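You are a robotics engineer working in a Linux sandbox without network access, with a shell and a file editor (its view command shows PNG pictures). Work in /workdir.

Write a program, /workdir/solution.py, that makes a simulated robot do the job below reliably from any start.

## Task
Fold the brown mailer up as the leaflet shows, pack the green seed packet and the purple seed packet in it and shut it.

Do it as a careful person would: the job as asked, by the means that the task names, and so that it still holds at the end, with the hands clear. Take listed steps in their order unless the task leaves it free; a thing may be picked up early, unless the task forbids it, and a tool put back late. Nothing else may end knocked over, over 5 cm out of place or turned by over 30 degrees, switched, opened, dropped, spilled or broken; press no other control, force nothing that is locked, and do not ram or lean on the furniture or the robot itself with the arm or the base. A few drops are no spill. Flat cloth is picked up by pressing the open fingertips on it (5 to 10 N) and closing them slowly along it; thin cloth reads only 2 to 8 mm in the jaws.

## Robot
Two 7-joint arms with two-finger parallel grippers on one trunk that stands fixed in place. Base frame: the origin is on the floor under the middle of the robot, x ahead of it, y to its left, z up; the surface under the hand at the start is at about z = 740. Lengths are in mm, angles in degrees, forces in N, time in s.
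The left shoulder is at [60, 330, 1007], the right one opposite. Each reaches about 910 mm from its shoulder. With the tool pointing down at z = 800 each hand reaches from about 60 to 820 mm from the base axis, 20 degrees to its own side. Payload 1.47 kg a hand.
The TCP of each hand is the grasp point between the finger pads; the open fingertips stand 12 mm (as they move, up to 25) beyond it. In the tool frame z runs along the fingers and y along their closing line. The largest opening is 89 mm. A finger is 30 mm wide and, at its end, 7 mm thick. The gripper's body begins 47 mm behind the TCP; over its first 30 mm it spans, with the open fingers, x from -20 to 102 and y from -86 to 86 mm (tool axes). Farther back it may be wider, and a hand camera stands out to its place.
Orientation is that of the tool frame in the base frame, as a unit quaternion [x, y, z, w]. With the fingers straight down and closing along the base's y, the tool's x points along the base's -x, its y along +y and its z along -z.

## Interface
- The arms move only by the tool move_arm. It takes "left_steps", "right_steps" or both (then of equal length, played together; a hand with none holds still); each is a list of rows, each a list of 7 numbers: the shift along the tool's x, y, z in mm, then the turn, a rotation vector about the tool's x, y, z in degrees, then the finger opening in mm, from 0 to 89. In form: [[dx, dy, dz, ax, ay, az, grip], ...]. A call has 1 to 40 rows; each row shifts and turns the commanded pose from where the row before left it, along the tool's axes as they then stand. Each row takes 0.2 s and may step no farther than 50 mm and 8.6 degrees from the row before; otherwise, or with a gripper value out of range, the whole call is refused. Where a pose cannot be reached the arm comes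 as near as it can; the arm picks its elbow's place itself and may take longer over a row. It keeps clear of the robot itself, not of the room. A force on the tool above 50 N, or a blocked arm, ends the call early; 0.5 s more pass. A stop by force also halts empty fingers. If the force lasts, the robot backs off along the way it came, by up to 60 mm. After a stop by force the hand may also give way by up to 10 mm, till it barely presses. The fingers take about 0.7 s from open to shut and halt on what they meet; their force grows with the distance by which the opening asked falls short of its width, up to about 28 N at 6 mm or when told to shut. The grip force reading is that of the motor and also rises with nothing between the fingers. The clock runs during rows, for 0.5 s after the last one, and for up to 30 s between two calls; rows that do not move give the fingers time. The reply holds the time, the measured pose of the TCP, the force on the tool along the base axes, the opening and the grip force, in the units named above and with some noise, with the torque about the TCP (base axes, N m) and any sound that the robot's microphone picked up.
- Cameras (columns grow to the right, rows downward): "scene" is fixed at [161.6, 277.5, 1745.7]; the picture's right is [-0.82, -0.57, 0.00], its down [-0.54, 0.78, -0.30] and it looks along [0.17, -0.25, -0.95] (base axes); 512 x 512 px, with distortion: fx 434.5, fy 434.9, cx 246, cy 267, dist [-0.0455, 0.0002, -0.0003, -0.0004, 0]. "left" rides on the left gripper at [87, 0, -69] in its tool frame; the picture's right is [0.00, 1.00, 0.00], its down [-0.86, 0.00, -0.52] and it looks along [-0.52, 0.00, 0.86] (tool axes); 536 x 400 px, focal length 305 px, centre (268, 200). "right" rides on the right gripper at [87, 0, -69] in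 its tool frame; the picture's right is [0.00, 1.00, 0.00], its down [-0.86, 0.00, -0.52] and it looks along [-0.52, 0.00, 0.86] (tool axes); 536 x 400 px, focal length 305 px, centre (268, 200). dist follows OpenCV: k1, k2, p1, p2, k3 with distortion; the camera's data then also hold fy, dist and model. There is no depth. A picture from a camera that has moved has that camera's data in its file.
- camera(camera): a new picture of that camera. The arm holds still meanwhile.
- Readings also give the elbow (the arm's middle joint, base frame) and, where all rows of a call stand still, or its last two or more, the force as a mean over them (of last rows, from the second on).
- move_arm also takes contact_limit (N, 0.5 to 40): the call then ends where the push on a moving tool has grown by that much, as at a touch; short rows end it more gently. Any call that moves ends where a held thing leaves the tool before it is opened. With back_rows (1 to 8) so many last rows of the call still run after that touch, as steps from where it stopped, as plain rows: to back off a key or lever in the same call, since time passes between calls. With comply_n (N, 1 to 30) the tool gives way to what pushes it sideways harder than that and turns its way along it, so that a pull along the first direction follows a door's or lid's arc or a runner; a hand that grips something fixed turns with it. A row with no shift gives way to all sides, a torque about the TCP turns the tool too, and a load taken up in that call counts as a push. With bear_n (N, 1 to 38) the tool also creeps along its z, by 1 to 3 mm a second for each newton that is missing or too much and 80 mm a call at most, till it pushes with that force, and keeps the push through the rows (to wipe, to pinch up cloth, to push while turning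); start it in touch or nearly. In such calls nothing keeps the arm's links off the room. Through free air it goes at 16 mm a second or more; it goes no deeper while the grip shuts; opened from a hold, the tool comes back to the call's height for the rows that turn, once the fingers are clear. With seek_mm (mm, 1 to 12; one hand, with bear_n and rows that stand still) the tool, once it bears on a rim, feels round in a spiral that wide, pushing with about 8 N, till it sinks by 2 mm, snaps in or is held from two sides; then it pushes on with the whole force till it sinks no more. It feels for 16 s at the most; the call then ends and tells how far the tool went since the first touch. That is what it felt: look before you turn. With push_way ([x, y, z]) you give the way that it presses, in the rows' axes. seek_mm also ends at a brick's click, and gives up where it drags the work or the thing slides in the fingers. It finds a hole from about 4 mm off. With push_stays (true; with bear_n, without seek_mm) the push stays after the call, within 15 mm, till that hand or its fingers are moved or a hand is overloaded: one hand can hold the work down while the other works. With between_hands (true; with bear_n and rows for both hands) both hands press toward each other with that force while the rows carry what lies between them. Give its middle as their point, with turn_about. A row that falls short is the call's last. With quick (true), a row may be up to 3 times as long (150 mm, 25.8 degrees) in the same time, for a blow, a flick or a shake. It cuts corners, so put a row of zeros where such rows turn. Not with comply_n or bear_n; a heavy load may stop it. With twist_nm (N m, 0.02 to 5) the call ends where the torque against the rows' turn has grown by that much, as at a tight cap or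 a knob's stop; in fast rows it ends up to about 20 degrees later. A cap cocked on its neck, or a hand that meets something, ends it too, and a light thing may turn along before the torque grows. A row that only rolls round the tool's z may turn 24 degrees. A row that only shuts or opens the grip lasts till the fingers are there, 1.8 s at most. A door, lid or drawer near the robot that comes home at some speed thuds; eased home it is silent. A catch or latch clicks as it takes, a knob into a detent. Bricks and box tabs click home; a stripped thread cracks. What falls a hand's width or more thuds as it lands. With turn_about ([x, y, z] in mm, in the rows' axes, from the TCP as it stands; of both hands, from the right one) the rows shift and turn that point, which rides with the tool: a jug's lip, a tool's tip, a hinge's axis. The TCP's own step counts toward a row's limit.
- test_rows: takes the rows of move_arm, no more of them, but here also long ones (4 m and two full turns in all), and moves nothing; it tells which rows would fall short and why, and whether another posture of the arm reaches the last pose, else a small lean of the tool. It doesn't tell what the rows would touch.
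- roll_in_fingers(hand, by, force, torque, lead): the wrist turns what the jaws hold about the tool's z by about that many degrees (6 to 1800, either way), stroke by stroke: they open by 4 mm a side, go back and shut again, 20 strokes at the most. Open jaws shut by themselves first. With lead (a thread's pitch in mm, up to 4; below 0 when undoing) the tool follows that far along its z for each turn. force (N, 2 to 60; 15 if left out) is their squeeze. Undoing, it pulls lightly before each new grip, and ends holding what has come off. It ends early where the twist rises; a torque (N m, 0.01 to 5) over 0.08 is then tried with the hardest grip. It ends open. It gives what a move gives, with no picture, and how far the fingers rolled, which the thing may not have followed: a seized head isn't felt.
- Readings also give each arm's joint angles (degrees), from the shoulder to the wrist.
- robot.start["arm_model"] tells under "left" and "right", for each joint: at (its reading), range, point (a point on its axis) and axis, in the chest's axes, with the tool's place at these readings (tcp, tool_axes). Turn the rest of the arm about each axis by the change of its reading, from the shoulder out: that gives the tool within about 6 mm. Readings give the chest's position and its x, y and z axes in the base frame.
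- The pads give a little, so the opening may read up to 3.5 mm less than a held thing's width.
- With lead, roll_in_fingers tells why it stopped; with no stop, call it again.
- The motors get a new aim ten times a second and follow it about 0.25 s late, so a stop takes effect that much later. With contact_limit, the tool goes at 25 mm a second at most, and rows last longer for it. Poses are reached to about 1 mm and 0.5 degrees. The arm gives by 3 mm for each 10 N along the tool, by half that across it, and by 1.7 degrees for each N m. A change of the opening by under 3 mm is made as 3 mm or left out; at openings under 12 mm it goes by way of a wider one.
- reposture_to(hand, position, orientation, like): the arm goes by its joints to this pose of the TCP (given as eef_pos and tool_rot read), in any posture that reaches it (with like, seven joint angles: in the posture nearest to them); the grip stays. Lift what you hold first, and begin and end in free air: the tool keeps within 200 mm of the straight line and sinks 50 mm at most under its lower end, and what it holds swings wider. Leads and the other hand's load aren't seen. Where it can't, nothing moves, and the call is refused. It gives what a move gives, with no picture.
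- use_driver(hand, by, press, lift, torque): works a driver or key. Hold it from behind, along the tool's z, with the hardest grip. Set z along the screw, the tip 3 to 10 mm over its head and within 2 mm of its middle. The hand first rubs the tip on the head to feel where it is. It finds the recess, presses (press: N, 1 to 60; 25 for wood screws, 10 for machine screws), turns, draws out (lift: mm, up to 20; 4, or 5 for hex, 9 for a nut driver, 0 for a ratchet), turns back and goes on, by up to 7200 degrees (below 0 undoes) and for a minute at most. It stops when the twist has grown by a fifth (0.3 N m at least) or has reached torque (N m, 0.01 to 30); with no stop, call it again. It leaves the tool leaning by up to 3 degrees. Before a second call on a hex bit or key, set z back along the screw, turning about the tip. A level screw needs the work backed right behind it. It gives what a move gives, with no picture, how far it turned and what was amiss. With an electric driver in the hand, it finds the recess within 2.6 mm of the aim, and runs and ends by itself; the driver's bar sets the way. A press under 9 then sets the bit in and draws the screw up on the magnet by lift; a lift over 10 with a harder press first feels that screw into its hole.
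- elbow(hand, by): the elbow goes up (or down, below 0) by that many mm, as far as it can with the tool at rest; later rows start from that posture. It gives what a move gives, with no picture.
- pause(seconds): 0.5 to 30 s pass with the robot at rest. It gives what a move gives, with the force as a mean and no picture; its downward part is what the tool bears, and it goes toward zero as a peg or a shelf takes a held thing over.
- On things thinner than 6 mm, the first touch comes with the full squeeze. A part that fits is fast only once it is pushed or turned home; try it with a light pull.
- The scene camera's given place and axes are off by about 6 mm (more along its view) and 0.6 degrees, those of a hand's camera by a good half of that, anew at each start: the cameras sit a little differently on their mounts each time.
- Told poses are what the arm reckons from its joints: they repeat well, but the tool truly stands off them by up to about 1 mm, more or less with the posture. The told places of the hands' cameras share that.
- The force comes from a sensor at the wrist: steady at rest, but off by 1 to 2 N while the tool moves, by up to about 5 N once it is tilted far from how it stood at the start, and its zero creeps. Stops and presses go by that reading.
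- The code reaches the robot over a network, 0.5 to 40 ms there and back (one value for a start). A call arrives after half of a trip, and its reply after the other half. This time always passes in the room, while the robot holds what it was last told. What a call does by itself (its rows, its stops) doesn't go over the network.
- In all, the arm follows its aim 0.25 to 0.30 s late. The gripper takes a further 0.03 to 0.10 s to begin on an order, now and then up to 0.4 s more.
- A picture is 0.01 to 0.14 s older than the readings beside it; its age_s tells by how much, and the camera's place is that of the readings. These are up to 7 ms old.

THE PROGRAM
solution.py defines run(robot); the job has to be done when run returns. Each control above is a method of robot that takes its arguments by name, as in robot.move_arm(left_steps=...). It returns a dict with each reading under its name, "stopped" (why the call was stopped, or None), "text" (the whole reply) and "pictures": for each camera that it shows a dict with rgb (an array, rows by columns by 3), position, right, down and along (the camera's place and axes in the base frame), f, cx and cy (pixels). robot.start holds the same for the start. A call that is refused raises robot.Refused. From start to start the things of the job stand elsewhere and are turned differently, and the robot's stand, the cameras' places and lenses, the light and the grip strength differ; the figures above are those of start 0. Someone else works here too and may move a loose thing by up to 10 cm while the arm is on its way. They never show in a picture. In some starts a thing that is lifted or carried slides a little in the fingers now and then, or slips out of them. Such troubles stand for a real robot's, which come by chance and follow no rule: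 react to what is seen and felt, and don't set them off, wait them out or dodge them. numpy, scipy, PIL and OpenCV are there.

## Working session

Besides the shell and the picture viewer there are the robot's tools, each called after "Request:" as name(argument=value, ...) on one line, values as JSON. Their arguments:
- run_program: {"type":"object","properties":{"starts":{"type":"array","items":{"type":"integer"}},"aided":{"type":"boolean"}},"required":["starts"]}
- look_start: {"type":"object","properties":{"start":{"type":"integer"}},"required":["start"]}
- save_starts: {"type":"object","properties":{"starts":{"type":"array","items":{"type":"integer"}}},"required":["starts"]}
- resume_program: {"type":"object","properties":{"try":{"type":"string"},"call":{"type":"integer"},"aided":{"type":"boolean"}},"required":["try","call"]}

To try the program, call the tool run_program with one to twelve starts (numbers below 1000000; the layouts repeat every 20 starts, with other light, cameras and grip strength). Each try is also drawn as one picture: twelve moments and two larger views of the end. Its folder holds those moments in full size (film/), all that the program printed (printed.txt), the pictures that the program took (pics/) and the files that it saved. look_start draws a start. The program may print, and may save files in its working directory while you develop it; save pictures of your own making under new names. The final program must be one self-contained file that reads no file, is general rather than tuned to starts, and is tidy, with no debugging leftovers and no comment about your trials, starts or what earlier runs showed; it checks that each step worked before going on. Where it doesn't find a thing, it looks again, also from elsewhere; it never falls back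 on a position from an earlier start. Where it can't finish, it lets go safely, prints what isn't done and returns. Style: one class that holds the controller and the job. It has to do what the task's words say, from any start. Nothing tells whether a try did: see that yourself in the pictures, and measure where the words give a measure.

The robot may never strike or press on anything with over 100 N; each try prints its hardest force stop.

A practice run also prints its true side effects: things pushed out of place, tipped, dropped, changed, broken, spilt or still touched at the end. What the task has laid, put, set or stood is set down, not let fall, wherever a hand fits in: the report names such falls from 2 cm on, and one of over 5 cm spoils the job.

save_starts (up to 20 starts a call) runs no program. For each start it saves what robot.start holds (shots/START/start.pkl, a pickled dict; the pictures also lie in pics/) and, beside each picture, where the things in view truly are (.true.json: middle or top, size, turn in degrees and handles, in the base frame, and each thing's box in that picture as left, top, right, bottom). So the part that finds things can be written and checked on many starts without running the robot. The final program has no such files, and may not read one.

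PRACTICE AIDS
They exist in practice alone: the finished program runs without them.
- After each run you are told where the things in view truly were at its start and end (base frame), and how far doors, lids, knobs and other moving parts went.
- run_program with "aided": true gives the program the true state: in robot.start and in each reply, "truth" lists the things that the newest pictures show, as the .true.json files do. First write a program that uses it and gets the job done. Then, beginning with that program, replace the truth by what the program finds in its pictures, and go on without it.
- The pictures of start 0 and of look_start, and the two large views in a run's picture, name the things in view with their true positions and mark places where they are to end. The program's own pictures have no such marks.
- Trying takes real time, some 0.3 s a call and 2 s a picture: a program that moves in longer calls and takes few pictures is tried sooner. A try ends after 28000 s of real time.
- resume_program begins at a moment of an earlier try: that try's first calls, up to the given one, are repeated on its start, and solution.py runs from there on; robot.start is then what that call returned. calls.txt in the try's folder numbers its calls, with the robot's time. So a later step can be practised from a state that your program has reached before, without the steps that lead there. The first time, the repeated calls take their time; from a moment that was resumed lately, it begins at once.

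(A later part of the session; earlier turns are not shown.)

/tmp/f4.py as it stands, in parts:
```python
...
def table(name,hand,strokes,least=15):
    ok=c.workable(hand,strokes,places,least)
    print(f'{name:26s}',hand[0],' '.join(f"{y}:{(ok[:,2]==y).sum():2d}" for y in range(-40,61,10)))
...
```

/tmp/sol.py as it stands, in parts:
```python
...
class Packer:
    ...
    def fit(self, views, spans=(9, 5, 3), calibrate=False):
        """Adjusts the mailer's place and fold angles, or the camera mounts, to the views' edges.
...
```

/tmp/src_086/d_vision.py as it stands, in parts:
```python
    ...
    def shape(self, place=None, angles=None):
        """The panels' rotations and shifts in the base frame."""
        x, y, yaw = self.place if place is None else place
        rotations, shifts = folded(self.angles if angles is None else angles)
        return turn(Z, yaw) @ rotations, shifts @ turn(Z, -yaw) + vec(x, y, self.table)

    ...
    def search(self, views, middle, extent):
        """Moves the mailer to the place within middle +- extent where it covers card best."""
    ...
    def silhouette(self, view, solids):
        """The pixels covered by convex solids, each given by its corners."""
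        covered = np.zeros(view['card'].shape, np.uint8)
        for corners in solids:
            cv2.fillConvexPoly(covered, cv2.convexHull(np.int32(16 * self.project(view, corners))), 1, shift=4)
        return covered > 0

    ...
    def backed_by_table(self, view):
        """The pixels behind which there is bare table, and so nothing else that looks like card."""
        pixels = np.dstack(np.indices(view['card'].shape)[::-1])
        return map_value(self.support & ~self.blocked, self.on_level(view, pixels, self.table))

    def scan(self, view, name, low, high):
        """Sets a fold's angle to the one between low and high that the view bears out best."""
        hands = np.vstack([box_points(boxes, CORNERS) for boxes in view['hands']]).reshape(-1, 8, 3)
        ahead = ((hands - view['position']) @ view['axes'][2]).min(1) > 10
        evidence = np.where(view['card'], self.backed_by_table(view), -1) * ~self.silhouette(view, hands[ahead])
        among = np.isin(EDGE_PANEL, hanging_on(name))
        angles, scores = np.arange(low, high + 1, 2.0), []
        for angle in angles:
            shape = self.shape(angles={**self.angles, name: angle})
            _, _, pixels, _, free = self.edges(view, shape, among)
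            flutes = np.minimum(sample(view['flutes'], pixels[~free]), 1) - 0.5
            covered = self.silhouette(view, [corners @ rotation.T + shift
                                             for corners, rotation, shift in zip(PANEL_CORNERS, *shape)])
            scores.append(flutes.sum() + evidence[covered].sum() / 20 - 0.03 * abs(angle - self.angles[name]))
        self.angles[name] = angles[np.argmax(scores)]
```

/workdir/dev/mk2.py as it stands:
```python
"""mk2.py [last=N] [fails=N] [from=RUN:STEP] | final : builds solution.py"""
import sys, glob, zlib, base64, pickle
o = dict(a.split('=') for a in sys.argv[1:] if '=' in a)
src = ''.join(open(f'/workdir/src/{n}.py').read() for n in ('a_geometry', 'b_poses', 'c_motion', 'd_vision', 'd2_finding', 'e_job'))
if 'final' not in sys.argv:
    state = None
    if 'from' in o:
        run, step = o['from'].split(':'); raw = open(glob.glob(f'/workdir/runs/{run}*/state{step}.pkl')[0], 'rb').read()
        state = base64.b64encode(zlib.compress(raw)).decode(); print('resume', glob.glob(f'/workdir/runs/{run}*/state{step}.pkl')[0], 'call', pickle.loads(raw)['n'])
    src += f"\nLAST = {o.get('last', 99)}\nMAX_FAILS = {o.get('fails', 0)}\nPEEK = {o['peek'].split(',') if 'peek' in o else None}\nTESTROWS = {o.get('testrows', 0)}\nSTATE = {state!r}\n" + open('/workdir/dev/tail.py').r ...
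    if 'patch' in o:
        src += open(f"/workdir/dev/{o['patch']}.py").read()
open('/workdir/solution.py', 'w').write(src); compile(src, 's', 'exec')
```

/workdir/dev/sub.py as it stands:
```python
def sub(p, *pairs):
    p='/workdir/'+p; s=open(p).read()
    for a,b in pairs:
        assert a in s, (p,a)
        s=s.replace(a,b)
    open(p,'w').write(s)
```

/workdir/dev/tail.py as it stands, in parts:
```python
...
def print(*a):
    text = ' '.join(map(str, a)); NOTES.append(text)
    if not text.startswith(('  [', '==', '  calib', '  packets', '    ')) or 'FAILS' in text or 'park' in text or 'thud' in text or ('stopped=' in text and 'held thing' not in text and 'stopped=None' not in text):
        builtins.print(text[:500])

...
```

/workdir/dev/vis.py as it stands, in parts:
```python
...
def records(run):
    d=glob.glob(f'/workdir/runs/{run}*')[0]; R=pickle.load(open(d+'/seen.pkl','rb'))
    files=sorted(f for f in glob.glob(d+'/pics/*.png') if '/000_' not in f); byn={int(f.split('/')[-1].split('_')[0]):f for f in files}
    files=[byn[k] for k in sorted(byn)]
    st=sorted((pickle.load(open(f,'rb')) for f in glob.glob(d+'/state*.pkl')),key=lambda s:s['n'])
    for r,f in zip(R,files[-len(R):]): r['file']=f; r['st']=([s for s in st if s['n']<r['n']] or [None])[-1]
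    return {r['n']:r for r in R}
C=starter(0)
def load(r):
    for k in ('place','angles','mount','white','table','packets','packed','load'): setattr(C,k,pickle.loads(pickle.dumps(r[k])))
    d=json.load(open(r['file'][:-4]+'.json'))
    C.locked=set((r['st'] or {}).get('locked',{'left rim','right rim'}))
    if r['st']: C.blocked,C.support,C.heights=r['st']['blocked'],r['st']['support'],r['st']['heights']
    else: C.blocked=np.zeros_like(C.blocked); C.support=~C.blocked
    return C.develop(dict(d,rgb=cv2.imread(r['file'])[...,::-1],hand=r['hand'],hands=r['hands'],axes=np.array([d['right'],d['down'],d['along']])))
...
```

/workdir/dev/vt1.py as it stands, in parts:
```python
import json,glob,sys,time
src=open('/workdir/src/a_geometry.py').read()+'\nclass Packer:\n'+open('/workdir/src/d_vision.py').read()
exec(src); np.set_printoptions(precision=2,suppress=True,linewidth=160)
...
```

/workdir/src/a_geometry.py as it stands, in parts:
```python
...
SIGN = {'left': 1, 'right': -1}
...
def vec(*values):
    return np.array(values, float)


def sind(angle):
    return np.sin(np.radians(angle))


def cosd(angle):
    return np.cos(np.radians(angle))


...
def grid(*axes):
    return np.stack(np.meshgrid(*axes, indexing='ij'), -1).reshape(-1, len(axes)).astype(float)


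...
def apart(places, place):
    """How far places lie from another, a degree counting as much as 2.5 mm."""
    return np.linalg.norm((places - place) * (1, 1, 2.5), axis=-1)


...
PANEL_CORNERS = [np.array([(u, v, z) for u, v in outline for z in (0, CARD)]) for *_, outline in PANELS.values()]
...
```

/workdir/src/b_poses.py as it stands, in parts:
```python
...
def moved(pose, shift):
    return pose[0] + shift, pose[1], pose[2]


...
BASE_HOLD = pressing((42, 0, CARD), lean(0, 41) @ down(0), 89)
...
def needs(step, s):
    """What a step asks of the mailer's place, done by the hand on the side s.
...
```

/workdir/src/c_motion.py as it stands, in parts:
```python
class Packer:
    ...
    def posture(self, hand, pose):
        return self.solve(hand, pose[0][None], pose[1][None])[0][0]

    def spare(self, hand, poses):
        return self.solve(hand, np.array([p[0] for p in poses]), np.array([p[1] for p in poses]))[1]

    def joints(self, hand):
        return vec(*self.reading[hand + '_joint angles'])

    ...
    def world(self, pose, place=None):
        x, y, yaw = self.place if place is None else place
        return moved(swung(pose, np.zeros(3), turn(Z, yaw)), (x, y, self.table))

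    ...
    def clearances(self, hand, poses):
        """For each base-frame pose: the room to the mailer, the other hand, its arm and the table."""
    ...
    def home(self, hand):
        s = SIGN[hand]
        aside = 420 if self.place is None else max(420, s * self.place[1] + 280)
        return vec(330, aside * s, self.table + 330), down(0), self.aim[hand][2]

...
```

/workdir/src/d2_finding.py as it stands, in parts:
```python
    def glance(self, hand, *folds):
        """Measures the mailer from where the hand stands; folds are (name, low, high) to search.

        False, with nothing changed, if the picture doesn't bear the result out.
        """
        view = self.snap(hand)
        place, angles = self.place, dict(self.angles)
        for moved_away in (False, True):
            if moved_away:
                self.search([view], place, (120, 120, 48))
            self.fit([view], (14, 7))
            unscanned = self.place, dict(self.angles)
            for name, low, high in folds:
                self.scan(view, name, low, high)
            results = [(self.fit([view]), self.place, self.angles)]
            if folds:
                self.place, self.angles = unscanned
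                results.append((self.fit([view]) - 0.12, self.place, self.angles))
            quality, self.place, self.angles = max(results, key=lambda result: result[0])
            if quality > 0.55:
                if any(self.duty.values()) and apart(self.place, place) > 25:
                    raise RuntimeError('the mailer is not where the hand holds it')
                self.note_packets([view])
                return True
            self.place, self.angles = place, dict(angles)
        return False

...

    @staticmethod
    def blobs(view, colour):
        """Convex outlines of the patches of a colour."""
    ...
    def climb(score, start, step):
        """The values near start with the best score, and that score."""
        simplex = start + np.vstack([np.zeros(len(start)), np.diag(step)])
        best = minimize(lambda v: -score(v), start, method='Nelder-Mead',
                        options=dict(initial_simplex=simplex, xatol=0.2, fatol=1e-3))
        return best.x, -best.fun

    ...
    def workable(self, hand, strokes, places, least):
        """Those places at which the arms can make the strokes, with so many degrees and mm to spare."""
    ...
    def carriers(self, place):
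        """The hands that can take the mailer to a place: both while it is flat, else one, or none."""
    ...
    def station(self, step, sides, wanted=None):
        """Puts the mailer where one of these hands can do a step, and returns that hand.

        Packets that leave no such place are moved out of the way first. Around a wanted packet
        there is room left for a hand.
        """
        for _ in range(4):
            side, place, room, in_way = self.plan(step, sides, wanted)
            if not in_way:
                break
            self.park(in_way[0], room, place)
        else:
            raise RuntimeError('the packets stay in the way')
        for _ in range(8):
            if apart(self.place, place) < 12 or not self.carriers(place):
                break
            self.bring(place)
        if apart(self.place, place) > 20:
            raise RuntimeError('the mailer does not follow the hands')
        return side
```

```bash
cd /workdir && ls -t dev | head -40; grep -l "seen.pkl" dev/*.py; ls runs/*/seen.pkl | tail -40 | tr '\n' ' '; for s in 570 742; do grep -B6 -A3 "no free way" runs/096_start$s/notes.txt | cut -c1-200; done;  grep -B6 -A3 "no free way" runs/096_start635/notes.txt | cut -c1-200; grep -B8 -A3 "missed the" runs/096_start635/notes.txt | cut -c1-200
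```

```text
x10.py
x9.py
ends.py
x8.py
dry3.py
inb.py
rt.py
tail.py
handb.py
vis.py
x6.py
p1.py
x7.py
mk4.py
mk2.py
x5.py
x4.py
x3.py
lockb.py
x2.py
sub.py
mk3.py
sidelog.py
dry2.py
x1.py
mkx.py
scanb.py
pk.py
why.py
revis.py
dryall.sh
showmap.py
e13.py
vt1.py
mont.py
e12.py
e11.py
e10.py
e9.py
dev/mk3.py
dev/rt.py
dev/sidelog.py
dev/tail.py
dev/vis.py
runs/073_start116/seen.pkl runs/076_start200/seen.pkl runs/076_start201/seen.pkl runs/076_start205/seen.pkl runs/076_start209/seen.pkl runs/076_start217/seen.pkl runs/076_start219/seen.pkl runs/077_start202/seen.pkl runs/077_start203/seen.pkl runs/077_start204/seen.pkl runs/077_start206/seen.pkl runs/077_start207/seen.pkl runs/077_start208/seen.pkl runs/077_start210/seen.pkl runs/078_start211/seen.pkl runs/078_start212/seen.pkl runs/078_start213/seen.pkl runs/078_start214/seen.pkl runs/078_start215/seen.pkl runs/078_start216/seen.pkl runs/078_start218/seen.pkl runs/079_start221/seen.pkl runs/079_start228/seen.pkl runs/079_start229/seen.pkl runs/079_start230/seen.pkl runs/079_start233/seen.pkl runs/079_start238/seen.pkl runs/080_start230/seen.pkl runs/081_start230/seen.pkl runs/082_start230/seen.pkl runs/083_start230/seen.pkl runs/084_start230/seen.pkl runs/085_start230/seen.pkl runs/086_start230/seen.pkl runs/093_start549/seen.pkl runs/093_start570/seen.pkl runs/093_start635/seen.pkl runs/096_start570/seen.pkl runs/096_start635/seen.pkl runs/096_start742/seen.pkl   [552] in hand [-0.   2.3] [(672.0, -116.0, 776.0, 50.0, 0), (622.0, -222.0, 749.0, 165.0, 0)]
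  [556] r sees q=0.62 at [549.   -6.4  50.2] err [ 2.  -0.4  0.2] 
  [558] in hand [0.1 2.1] [(537.0, -18.0, 831.0, 50.0, 0), (622.0, -222.0, 749.0, 165.0, 0)]
  [567] r sees q=0.85 at [547.   -5.6  49.9] err [-1.   0.4 -0.1] 
== 8 pack the purple packet call 570 t=911 cpu=39
  [570] bring [617.   44.4  69.9] -> [550.  40.  60.] by ['right']
pack the purple packet: the right hand finds no free way
     travel:932 < hover:1492 < pinch:1522 < bring:1548 < bring:2366 < station:1480 < pack:2008 [570]
  [577] l sees q=0.72 at [547.6  -5.9  50.1] err [-0.4  0.1  0.1] 
  [581] l sees q=0.73 at [547.6  -6.3  50.1] err [-0.4 -0.3  0.1] 
  [550] in hand [-1.5  2.7] [(675.0, -115.0, 779.0, 229.0, 1), (605.0, -161.0, 749.0, 217.0, 0)]
  [554] r FAILS q=0.54 at [548.1  -7.5  49.8] err [ 1.1  0.5 -0.2] 
  [556] in hand [-1.2  2.4] [(541.0, -16.0, 831.0, 229.0, 1), (605.0, -161.0, 749.0, 217.0, 0)]
  [565] r sees q=0.87 at [547.2  -8.1  50. ] err [ 0.2 -0.1 -0. ] 
== 8 pack the purple packet call 568 t=915 cpu=39
  [568] bring [617.2  41.9  70. ] -> [550.  70.  60.] by ['right']
pack the purple packet: the right hand finds no free way
     travel:932 < hover:1492 < pinch:1522 < bring:1548 < bring:2366 < station:1480 < pack:2008 [568]
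  [576] l sees q=0.75 at [548.2  -7.3  49.9] err [ 1.2  0.7 -0.1] 
  [576] bring [548.2  -7.3  49.9] -> [535.  25.  60.] by ['right']
  [110] l sees q=0.97 at [454.2  27.   18.6] err [ 0.2  1.  -0.4] 
  [110] bring [454.2  27.   18.6] -> [445.  25.  10.] by ['left', 'right']
  [114] l sees q=0.93 at [454.3  26.7  18.9] err [ 0.3  0.7 -0.1] 
  [120] held at height -0.1
  [129] held at height -0.2
  [140] l sees q=0.97 at [450.9  25.3  14.1] err [0.9 0.3 0.1] 
fold the front wall up: the right hand finds no free way
     travel:932 < hover:1492 < hold:1505 < hold:2353 < fold_front:1590 [142]
  [149] r sees q=0.97 at [451.1  23.6  14.2] err [ 1.1 -1.4  0.2] FW=0/0
  [149] bring [451.1  23.6  14.2] -> [445.  55.   0.] by ['left', 'right']
  [636] r sees q=0.63 at [551.2  -3.2 -30.1] err [ 1.2  1.8 -0.1] 
  [638] in hand [-2.6  2.4] [(540.0, 2.0, 830.0, -30.0, 0), (344.0, -164.0, 749.0, 211.0, 0)]
  [647] r sees q=0.88 at [551.4  -4.7 -30. ] err [0.4 0.3 0. ] 
== 8 pack the purple packet call 650 t=1028 cpu=41
  [656] l FAILS q=0.00 at [621.4  45.3 -10. ] err [70.4 50.3 20. ] 
  [660] l FAILS q=0.29 at [621.4  45.3 -10. ] err [70.4 50.3 20. ] 
  [662] l FAILS q=0.30 at [621.4  45.3 -10. ] err [70.4 50.3 20. ] 
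  [666] l sees q=0.91 at [551.7  -3.3 -30.4] err [ 0.7  1.7 -0.4] 
pack the purple packet: the fingers missed the purple packet
     pick:1929 < pack:2012 [674]
  [684] r sees q=0.89 at [550.9  -5.2 -30.1] err [-0.1 -0.2 -0.1] 
  [697] l sees q=0.82 at [551.3  -4.7 -29.9] err [0.3 0.3 0.1] 
```

```bash
cd /workdir && cat dev/vis.py; cat dev/lockb.py | head -40; grep -E "^(66[0-9]|67[0-9]) " runs/096_start635/log.txt | cut -c1-190
```

```text
"""vis.py RUN N [N...] [crop=..]: overlays (green truth, red state before) on saved pictures"""
exec(open('/workdir/dev/dry2.py').read())
def records(run):
    d=glob.glob(f'/workdir/runs/{run}*')[0]; R=pickle.load(open(d+'/seen.pkl','rb'))
    files=sorted(f for f in glob.glob(d+'/pics/*.png') if '/000_' not in f); byn={int(f.split('/')[-1].split('_')[0]):f for f in files}
    files=[byn[k] for k in sorted(byn)]
    st=sorted((pickle.load(open(f,'rb')) for f in glob.glob(d+'/state*.pkl')),key=lambda s:s['n'])
    for r,f in zip(R,files[-len(R):]): r['file']=f; r['st']=([s for s in st if s['n']<r['n']] or [None])[-1]
    return {r['n']:r for r in R}
C=starter(0)
def load(r):
    for k in ('place','angles','mount','white','table','packets','packed','load'): setattr(C,k,pickle.loads(pickle.dumps(r[k])))
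    d=json.load(open(r['file'][:-4]+'.json'))
    C.locked=set((r['st'] or {}).get('locked',{'left rim','right rim'}))
    if r['st']: C.blocked,C.support,C.heights=r['st']['blocked'],r['st']['support'],r['st']['heights']
    else: C.blocked=np.zeros_like(C.blocked); C.support=~C.blocked
    return C.develop(dict(d,rgb=cv2.imread(r['file'])[...,::-1],hand=r['hand'],hands=r['hands'],axes=np.array([d['right'],d['down'],d['along']])))
def true_state(r):
    t=r['truth']; return (t['place'] if t['place'] is not None else r['place']), {**r['angles'],**t['angles']}
def draw(v,states,k=3,crop=None):
    im=cv2.resize(np.ascontiguousarray(v['rgb'][...,::-1]),None,fx=k,fy=k,interpolation=cv2.INTER_CUBIC)
    for (place,angles),col in states:
        _,_,px,n,free=C.edges(v,C.shape(place,angles))
        for p,f in zip(px,free): cv2.circle(im,tuple(np.int32((p+.5)*k)),2,col if f else tuple(255 if i==0 else c for i,c in enumerate(col)),-1)
    if crop is not None:
        p=C.project(v,C.world((vec(*crop[:3]),np.eye(3),0),states[0][0][0])[0])*k; h=int(crop[3]*k)
        im=cv2.getRectSubPix(im,(2*h,2*h),tuple(map(float,p)))
    return im
if __name__=='__main__':
    o=dict(a.split('=') for a in sys.argv[2:] if '=' in a); R=records(sys.argv[1]); ims=[]
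    for n in [int(a) for a in sys.argv[2:] if '=' not in a]:
        v=load(R[n]); crop=eval(o['crop']) if 'crop' in o else None; k=float(o.get('k',3 if crop else 1.4))
        ims.append(draw(v,[(true_state(R[n]),(0,255,0))],k,crop))
        if 'raw' in o: ims.append(draw(v,[(true_state(R[n]),(0,255,0))][:1] and [((true_state(R[n])[0],true_state(R[n])[1]),(0,255,0))],k,crop) if 0 else cv2.getRectSubPix(cv2.resize(np.ascontiguousarray(v['rgb'][...,::-1]),None,fx=k,fy=k,interpolation=cv2.INTER_CUBIC),ims[-1].shape[1::-1],tuple(map(float,C.project(v,C.world((vec(*crop[:3]),np.eye(3),0),true_state(R[n])[0])[0])*k))))
    cols=int(o.get('cols',2)); ims+= [ims[0]*0]*(-len(ims)%cols)
    cv2.imwrite('/tmp/m.png',np.vstack([np.hstack(ims[i:i+cols]) for i in range(0,len(ims),cols)]))
import sys; RUNS=sys.argv[1:]; __name__='x'
exec(open('/workdir/dev/vis.py').read())
for run in RUNS:
    errs={0:[],1:[]}
    for n,r in records(run).items():
        if 'folds' not in r or r['truth']['place'] is None or min(r['angles'][s+' inner wall'] for s in SIGN)<80 or not r['packed']: continue
        t=r['truth']['angles']
        for mode in (0,1):
            v=load(r); C.snap=lambda h: v; C.note_packets=lambda x: None
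            C.locked={s+' rim' for s in SIGN}
            folds=r['folds']
            if mode:
                held=[k for k in NAMES[1:] if 'wing' not in k and k not in('lid','flap')]
                C.angles.update(dict.fromkeys(held,90.)); C.locked.update(held)
                if folds==(('lid',10,94),): folds=[('lid', -50, 94), ('flap', 0, 110)] * 2
            ok=C.glance(r['hand'],*folds)
            errs[mode].append(C.place-r['truth']['place'])
            if mode and (not ok or any(f[0] in('lid','flap') for f in folds)):
                print('  ',n,ok,np.round(errs[0][-1],1),np.round(errs[1][-1],1),*(f"{k}={C.angles[k]:.0f}/{t.get(k,np.nan):.0f}" for k in dict.fromkeys(f[0] for f in folds)))
    print(run,*(f'rms {np.sqrt((np.array(e)**2).mean(0)).round(1)} max {np.abs(e).max(0).round(1)}' for e in errs.values()))
661 1043s snap<snap<glance<glance<look l [560.6 121.3 987. ] w0.0 F[ 0.2 -0.5 -0.2] | r [ 330.9 -419.6 1071.6] w88.8 F[-1.6 -0.3 -0.2]  
664 1046s travel<look<pack l [630.7 161.  987.3] w0.0 F[-0.4 -0.5 -0.5] | r [ 330.9 -419.6 1071.6] w88.8 F[-2.3 -0.6 -0.6]  
665 1047s snap<snap<glance<glance<look l [630.4 161.  987.3] w0.0 F[-0.4 -0.3 -0.6] | r [ 330.9 -419.6 1071.6] w88.8 F[-2.1 -0.8 -0.6]  
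668 1050s travel<pick<pack l [630.4 161.2 987.4] w0.0 F[-0.4 -0.3 -0.2] | r [ 349.8 -163.6  838.8] w76.0 F[-1.7 -1.  -0.3]  
669 1051s straighten<travel<pick<pack l [630.4 161.  987.3] w0.0 F[-0.3 -0.2 -0.5] | r [ 349.9 -163.4  838.3] w76.0 F[-2.  -0.4 -0.4]  
670 1052s snap<snap<pick<pack l [630.4 161.  987.3] w0.0 F[-0.4 -0.2 -0.4] | r [ 350.4 -163.6  838.5] w76.0 F[-1.6 -0.4 -0.3]  
672 1053s pick<pack l [630.4 161.  987.3] w0.0 F[-0.1  0.  -0.3] | r [ 349.3 -163.2  798.8] w76.0 F[-1.6 -0.7 -0.4]  
673 1055s pick<pack l [630.4 161.  987.3] w0.0 F[-0.3 -0.2 -0.4] | r [ 348.6 -163.5  769. ] w76.0 F[-1.6 -0.7 -0.2]  
674 1057s set_grip<pick<pack l [630.4 161.  987.3] w0.0 F[-0.3 -0.3 -0.5] | r [ 348.6 -163.5  769. ] w44.0 F[-1.8 -0.4 -0.4]  
675 1058s back_off<back_off l [630.4 161.  987.3] w0.0 F[-0.4 -0.3 -0.7] | r [ 349.1 -163.5  766.7] w44.0 F[-1.5 -0.4  0.6] stopped in row 1 (right hand): the force on the tool changed by as
676 1060s set_grip<back_off<back_off l [630.4 161.  987.3] w0.0 F[-0.3 -0.4 -0.7] | r [ 349.1 -163.5  766.7] w62.0 F[-1.8 -0.5  0. ]  
678 1062s draw_out<back_off<back_off l [630.4 161.  987.3] w0.0 F[-0.3 -0.5 -0.6] | r [ 359.9 -156.3  849.8] w62.0 F[-1.8 -0.5 -0.3]  
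```

```bash
cd /workdir && cat > /tmp/dbg.py <<'E'
import sys; __name__='x'
exec(open('/workdir/dev/vis.py').read())
R=records('096_start635'); r=R[140]; v=load(r)
st=pickle.load(open('/workdir/runs/096_start635/state1.pkl','rb')); C.arms=st['arms']
np.set_printoptions(precision=1,suppress=True,linewidth=200)
for place in ((450.9,25.3,14.1),(445,25,10)):
    C.place=vec(*place)
    C.aim={'left':C.home('left'),'right':r['poses']['right']}
    C.reading=dict(C.reading); 
    for h in SIGN: C.reading[h+'_joint angles']=C.posture(h,C.aim[h])
    for dz in (0,25,55):
        goal=C.world(moved(BASE_HOLD,dz*Z))
        print(place,dz,C.posture('right',goal),C.spare('right',[goal]),list(C.clearances('right',[C.aim['right'],goal])))
print(C.aim['right'][0],C.joints('right'))
E
python /tmp/dbg.py; grep -E "^(13[5-9]|14[0-9]) " runs/096_start635/log.txt | cut -c1-190
```

```text
(450.9, 25.3, 14.1) 0 [ 34.   80.9   0.   23.   14.3 114.5  21.3] [1.] [array([398.7, 703.1, 408.9, 291.5]), array([  5.5, 372.7, 359.9,   4.7])]
(450.9, 25.3, 14.1) 25 [ 33.9  78.8   0.   22.7  14.5 116.8  21.9] [0.7] [array([398.7, 703.1, 408.9, 291.5]), array([ 26.8, 361.4, 354.1,  29.7])]
(450.9, 25.3, 14.1) 55 [ 33.8  78.3   0.   18.9  15.  121.   23. ] [-1.] [array([398.7, 703.1, 408.9, 291.5]), array([   56.5,   344.1, -1000. ,    59.7])]
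(445, 25, 10) 0 [ 33.3  71.    0.   41.3  15.7 105.7  22.4] [19.3] [array([393.2, 703.1, 408.9, 291.5]), array([  5.5, 377.6, 366.3,   4.7])]
(445, 25, 10) 25 [ 33.3  68.7   0.   41.4  15.8 107.8  22.9] [19.4] [array([393.2, 703.1, 408.9, 291.5]), array([ 26.8, 364.8, 360.6,  29.7])]
(445, 25, 10) 55 [ 33.2  66.8   0.   40.1  16.1 111.   23.8] [18.1] [array([393.2, 703.1, 408.9, 291.5]), array([ 56.5, 347.7, 355.8,  59.7])]
[ 330.8 -421.1 1068.4] [-18.9 -37.7   0.  133.2   0.3  84.8 -19.1]
136 184s withdraw<look<bring l [425.5 128.  810.3] w0.0 F[0.1 0.2 0.1] | r [ 331.  -420.9 1068.2] w0.0 F[-0.2  0.4  0.3]  
138 189s travel<look<bring l [426.2  70.3 977.9] w0.0 F[-0.3  0.1  0. ] | r [ 330.8 -421.1 1068.4] w0.0 F[-0.4  0.3  0.4]  
139 190s snap<snap<glance<glance<look l [426.3  70.4 978. ] w0.0 F[-0.2 -0.1  0. ] | r [ 330.8 -421.1 1068.4] w0.0 F[-0.7  0.4  0.6]  
142 195s withdraw<travel<hover l [ 329.9  419.9 1069.3] w0.0 F[-0.3  0.2 -0.2] | r [ 330.9 -421.1 1068.4] w0.0 F[-0.9  0.  -0.5]  
143 196s straighten<unwind<back_off<back_off l [ 329.7  420.  1070. ] w0.0 F[-0.1 -0.1 -0.2] | r [ 330.8 -421.2 1068.3] w0.0 F[-0.8 -0.1  0. ]  
144 198s straighten<unwind<back_off<back_off l [ 329.6  420.  1069.9] w0.0 F[-0.6  0.   0.1] | r [ 330.3 -420.1 1070.4] w0.0 F[-1.2  0.  -0.1]  
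146 201s travel<look<fold_front l [ 329.7  420.  1069.9] w0.0 F[-0.3 -0.1  0.2] | r [452.3 -23.5 978.6] w0.0 F[-0.6 -0.1  0.1]  
147 203s straighten<travel<look<fold_front l [ 329.7  420.  1069.9] w0.0 F[-0.4  0.   0.2] | r [452.3 -23.5 978.3] w0.0 F[-0.8  0.3 -0.2]  
148 204s snap<snap<glance<glance<look l [ 329.7  420.  1069.9] w0.0 F[-0.4  0.   0. ] | r [452.4 -23.6 978.2] w0.0 F[-0.6  0.2  0. ]  
```

```bash
cd /workdir && cp -r src /tmp/src_088 && python - <<'E'
exec(open('/workdir/dev/sub.py').read())
sub('src/d_vision.py',
('''    @staticmethod
    def on_level(''', '''    def cover(self, view, shape):
        """The pixels that the mailer covers."""
        return self.silhouette(view, [corners @ rotation.T + shift
                                      for corners, rotation, shift in zip(PANEL_CORNERS, *shape)])

    def trace(self, view):
        """Moves the mailer to the place nearby where its silhouette covers the most card and the least table."""
        evidence = view['card'] * self.backed_by_table(view) - view['table']

        def score(place):
            return evidence[self.cover(view, self.shape(place))].sum() / evidence.size

        near = self.place + grid(*[np.arange(-120, 121, 24)] * 2, np.arange(-40, 41, 20))
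        self.place = self.climb(score, max(near, key=score), (12, 12, 10))[0]

    @staticmethod
    def on_level('''),
('''            covered = self.silhouette(view, [corners @ rotation.T + shift
                                             for corners, rotation, shift in zip(PANEL_CORNERS, *shape)])
            scores.append(flutes.sum() + evidence[covered].sum() / 20 - 0.03 * abs(angle - self.angles[name]))
''', '''            covered = evidence[self.cover(view, shape)].sum()
            scores.append(flutes.sum() + covered / 20 - 0.03 * abs(angle - self.angles[name]))
'''))
sub('src/d2_finding.py',
('''                self.search([view], place, (120, 120, 48))
''', '''                self.trace(view)
'''))
E
cat > dev/movb.py <<'E'
import sys; RUNS=sys.argv[2:]; MODE=sys.argv[1]; __name__='x'
exec(open('/workdir/dev/vis.py').read())
import time
np.set_printoptions(precision=1,suppress=True,linewidth=200)
rng=np.random.default_rng(1)
if MODE=='old': C.trace=lambda view: C.search([view],C.place,(120,120,48))
C.note_packets=lambda x: None
for run in RUNS:
    out={}; t0=time.time(); cnt=0
    for n,r in records(run).items():
        if 'folds' not in r or r['truth']['place'] is None or r['st'] is None or any(r['load'].values()) or r['folds']: continue
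        v=load(r); C.snap=lambda h: v
        real=apart(C.place,r['truth']['place'])>40
        if not real:
            if v['position'][2]<1020: kind='hover'
            else: kind='look'
            a=rng.uniform(0,360); C.place=r['truth']['place']+vec(cosd(a),sind(a),0)*rng.uniform(30,100)+vec(0,0,rng.uniform(-30,30))
        else: kind='REAL'
        ok=C.glance(r['hand']); cnt+=1
        err=apart(C.place,r['truth']['place'])
        res='+' if ok and err<8 else f'[WRONG {n} {err:.0f}]' if ok else f'-{n} '
        key=(kind,r['st']['step']); out[key]=out.get(key,'')+res
    print(run,f'{(time.time()-t0)/cnt:.1f}s',' '.join(f'{k[0]}{k[1]}:{s}' for k,s in sorted(out.items())),flush=True)
E
nproc; (for m in old new; do for r in 096_start570 096_start742 079_start221 079_start233; do (python dev/movb.py $m $r | sed "s/^/$m /") & done; done; wait) 2>&1 | sort
```

```text
2
new 079_start221 1.9s hover1:[WRONG 45 24]+ hover2:+ hover8:+ hover9:+ look1:+ look2:+++ look3:+ look4:+ look5:+++ look6:++ look7:+++ look8:+++ look9:+ look10:-677 
new 079_start233 2.2s hover1:+++ hover2:+ hover8:+ hover9:+ look1:++ look2:++ look3:+ look4:+ look5:++ look6:++ look7:++-537  look8:-563 ++ look9:+ look10:+
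new 096_start570 1.5s REAL1:+ REAL8:+ REAL9:++++++++++++++++++++++++++ hover1:+++ hover2:+ look1:++++ look2:+++ look5:++ look6:++ look7:+++ look8:++
new 096_start742 1.4s REAL1:+ REAL8:+ REAL9:++++++++++++++++++++++++++ hover1:++ hover2:+ hover8:+ look1:+++ look2:+++ look3:+ look5:++ look6:++ look7:+++ look8:+++
old 079_start221 0.3s hover1:[WRONG 45 24]+ hover2:+ hover8:-557  hover9:-623  look1:+ look2:+++ look3:-202  look4:-235  look5:++-299  look6:-408 -424  look7:-505 -514 -549  look8:-571 -580 -615  look9:-637  look10:-677 
old 079_start233 0.5s hover1:+++ hover2:+ hover8:-545  hover9:-615  look1:++ look2:++ look3:+ look4:-254  look5:-296 -310  look6:-397 + look7:-493 -502 -537  look8:-563 -572 -607  look9:-631  look10:-662 
old 096_start570 0.4s REAL1:+ REAL8:+ REAL9:-625 -629 -633 -635 -639 -641 -646 -650 -652 -656 -658 -662 -666 -668 -672 -674 -678 -682 -684 -688 -690 -694 -698 -700 -704 -706  hover1:+++ hover2:+ look1:++++ look2:+++ look5:-325 -339  look6:-428 + look7:-525 -534 + look8:++
old 096_start742 0.3s REAL1:+ REAL8:+ REAL9:-650 -656 -660 -662 -666 -668 -673 -677 -679 -683 -685 -689 -693 -695 -699 -701 -705 -709 -711 -715 -717 -721 -725 -727 -731 -733  hover1:++ hover2:+ hover8:+ look1:+++ look2:+++ look3:+ look5:-323 -337  look6:-424 -441  look7:-523 ++ look8:+++
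```

```bash
cd /workdir && cat > /tmp/dbg.py <<'E'
import sys; __name__='x'
exec(open('/workdir/dev/vis.py').read())
np.set_printoptions(precision=1,suppress=True,linewidth=200)
rng=np.random.default_rng(2)
for run,n in (('079_start221',677),('079_start233',537),('079_start233',563),('079_start221',45)):
    r=records(run)[n]
    for k in range(4):
        v=load(r); a=rng.uniform(0,360); C.place=r['truth']['place']+vec(cosd(a),sind(a),0)*rng.uniform(30,100)+vec(0,0,rng.uniform(-30,30))
        C.trace(v); e=C.place-r['truth']['place']; C.fit([v],(14,7)); q=C.fit([v])
        print(run,n,e,C.place-r['truth']['place'],round(q,2))
E
python /tmp/dbg.py
```

```text
079_start221 677 [ 0.3 -2.  -0.2] [ 0.8 -1.7 -0.3] 0.89
079_start221 677 [ 0.1 -1.7 -0.4] [ 0.8 -1.7 -0.3] 0.89
079_start221 677 [ 0.3 -2.2 -0.3] [ 0.8 -1.7 -0.3] 0.89
079_start221 677 [ 27.2  26.7 -74.4] [ 34.6  23.2 -90. ] 0.36
079_start233 537 [ 0.2  2.  -0.8] [ 0.   0.9 -0.3] 0.86
079_start233 537 [ 0.2  2.  -0.8] [ 0.   0.9 -0.3] 0.86
079_start233 537 [ 0.3  2.  -0.8] [ 0.   0.9 -0.3] 0.86
079_start233 537 [ 0.3  1.9 -0.9] [ 0.   0.9 -0.3] 0.86
079_start233 563 [-0.3  0.7 -0.8] [ 0.3  0.3 -0.9] 0.86
079_start233 563 [ 0.   0.7 -0.9] [ 0.3  0.3 -0.9] 0.86
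079_start233 563 [ 17.1 -32.6  61.4] [  4.1 -28.2  75.8] 0.11
079_start233 563 [ 0.3  0.8 -1. ] [ 0.3  0.3 -0.9] 0.86
079_start221 45 [ 0.1 -3.8 -0.3] [-0.5 -2.9 -0.6] 0.92
079_start221 45 [-1.  -3.9 -0.6] [-0.5 -2.9 -0.6] 0.92
079_start221 45 [ 0.9 -4.3 -0.3] [-0.5 -2.9 -0.6] 0.9
079_start221 45 [-0.1 -3.5 -0.7] [-0.6 -2.9 -0.6] 0.92
```

```bash
cd /workdir && python - <<'E'
exec(open('/workdir/dev/sub.py').read())
sub('src/d_vision.py',
('''        near = self.place + grid(*[np.arange(-120, 121, 24)] * 2, np.arange(-40, 41, 20))
        self.place = self.climb(score, max(near, key=score), (12, 12, 10))[0]
''', '''        shifts = np.arange(-120, 121, 24)
        starts = [max(self.place + grid(shifts, shifts, [yaw]), key=score) for yaw in range(-40, 41, 20)]
        self.place = max((self.climb(score, start, (12, 12, 10)) for start in starts), key=lambda top: top[1])[0]
'''))
sub('src/d2_finding.py',
('''        for _ in range(8):
            if apart(self.place, place) < 12 or not self.carriers(place):
                break
''', '''        for _ in range(8):
            within_reach = len(self.workable(side, needs(step, SIGN[side])[0], self.place[None], 5))
            if (apart(self.place, place) < 12 and within_reach) or not self.carriers(place):
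                break
'''))
E
(for r in "079_start221 079_start228 079_start229 077_start203" "079_start233 079_start238 078_start214 077_start207"; do (python dev/movb.py new $r) & done; wait) 2>&1 | sort
```

```text
077_start203 1.1s hover1:++++ hover2:+ hover9:+ look1:++ look2:+++ look3:+ look4:+ look5:++ look6:++ look7:+++ look8:++ look9:+ look10:+
077_start207 1.1s hover1:++ hover2:+ hover9:+ look2:+++ look3:+ look4:+ look5:++ look6:++ look7:++ look8:++ look9:+ look10:+
078_start214 1.1s hover1:++++ hover2:++ hover9:+ look1:++ look2:+++ look3:+ look5:++ look6:++ look7:++++ look8:++ look9:+ look10:+
079_start221 1.1s hover1:[WRONG 45 24]+ hover2:+ hover8:+ hover9:+ look1:+ look2:+++ look3:+ look4:+ look5:+++ look6:++ look7:+++ look8:+++ look9:+ look10:+
079_start228 1.1s hover1:++ hover2:+ hover9:+ look1:+ look2:+++ look5:++ look6:++ look7:+++ look8:++ look9:+ look10:+
079_start229 1.1s hover1:+++++ hover2:+ hover9:+ look1:+++ look2:+++ look3:+ look4:+ look5:++ look6:++ look7:+++ look8:++ look9:+ look10:+
079_start233 1.2s hover1:+++ hover2:+ hover8:+ hover9:+ look1:++ look2:++ look3:+ look4:+ look5:++ look6:++ look7:+++ look8:+++ look9:+ look10:+
079_start238 1.1s hover1:-44 +++ hover2:+ hover8:+ hover9:+ look1:+++ look2:++ look4:+ look5:++ look6:++ look7:+++++ look8:+++ look9:+ look10:+
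```

```bash
cd /workdir && python dev/mk2.py final && wc -l solution.py && awk 'length>120' solution.py | wc -l && python -m pyflakes solution.py 2>/dev/null; diff <(cat /tmp/sol_088.py) solution.py | head -300
```

```text
2209 solution.py
0
830c830
<         give = vec(0.15 * level, 0.15 * level, 0.28)
---
>         give, misses = vec(0.15 * level, 0.15 * level, 0.28), []
834a835,837
>             if misses and misses[-1] * miss[2] < 0:
>                 give[2] = 0.15
>             misses.append(miss[2])
836c839
<         if self.force(hand)[2] < 0.25 * push:
---
>         if min(misses) > 0.75 * push:
916c919
<     def travel(self, hand, *goals):
---
>     def travel(self, hand, *goals, slack=30):
923c926
<                 self.straighten(hand, way[-1])
---
>                 self.straighten(hand, way[-1], slack)
931,932c934,935
<     def straighten(self, hand, pose):
<         """Takes the arm by its joints to a pose in free air, unless its elbow is up there already."""
---
>     def straighten(self, hand, pose, slack=30):
>         """Takes the arm by its joints to a pose in free air, unless all are within slack of where they belong."""
935c938
<         if np.abs(joints - self.joints(hand)).max() > 30 and not self.load[hand]:
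---
>         if np.abs(joints - self.joints(hand)).max() > slack and not self.load[hand]:
1138a1142,1157
>     def cover(self, view, shape):
>         """The pixels that the mailer covers."""
>         return self.silhouette(view, [corners @ rotation.T + shift
>                                       for corners, rotation, shift in zip(PANEL_CORNERS, *shape)])
> 
>     def trace(self, view):
>         """Moves the mailer to the place nearby where its silhouette covers the most card and the least table."""
>         evidence = view['card'] * self.backed_by_table(view) - view['table']
> 
>         def score(place):
>             return evidence[self.cover(view, self.shape(place))].sum() / evidence.size
> 
>         shifts = np.arange(-120, 121, 24)
>         starts = [max(self.place + grid(shifts, shifts, [yaw]), key=score) for yaw in range(-40, 41, 20)]
>         self.place = max((self.climb(score, start, (12, 12, 10)) for start in starts), key=lambda top: top[1])[0]
> 
1161,1163c1180,1181
<             covered = self.silhouette(view, [corners @ rotation.T + shift
<                                              for corners, rotation, shift in zip(PANEL_CORNERS, *shape)])
<             scores.append(flutes.sum() + evidence[covered].sum() / 20 - 0.03 * abs(angle - self.angles[name]))
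---
>             covered = evidence[self.cover(view, shape)].sum()
>             scores.append(flutes.sum() + covered / 20 - 0.03 * abs(angle - self.angles[name]))
1175c1193
<                 self.search([view], place, (120, 120, 48))
---
>                 self.trace(view)
1475c1493,1494
<             if apart(self.place, place) < 12 or not self.carriers(place):
---
>             within_reach = len(self.workable(side, needs(step, SIGN[side])[0], self.place[None], 5))
>             if (apart(self.place, place) < 12 and within_reach) or not self.carriers(place):
1489c1508
<             self.travel(hand, self.world(pose))
---
>             self.travel(hand, self.world(pose), slack=10)
```

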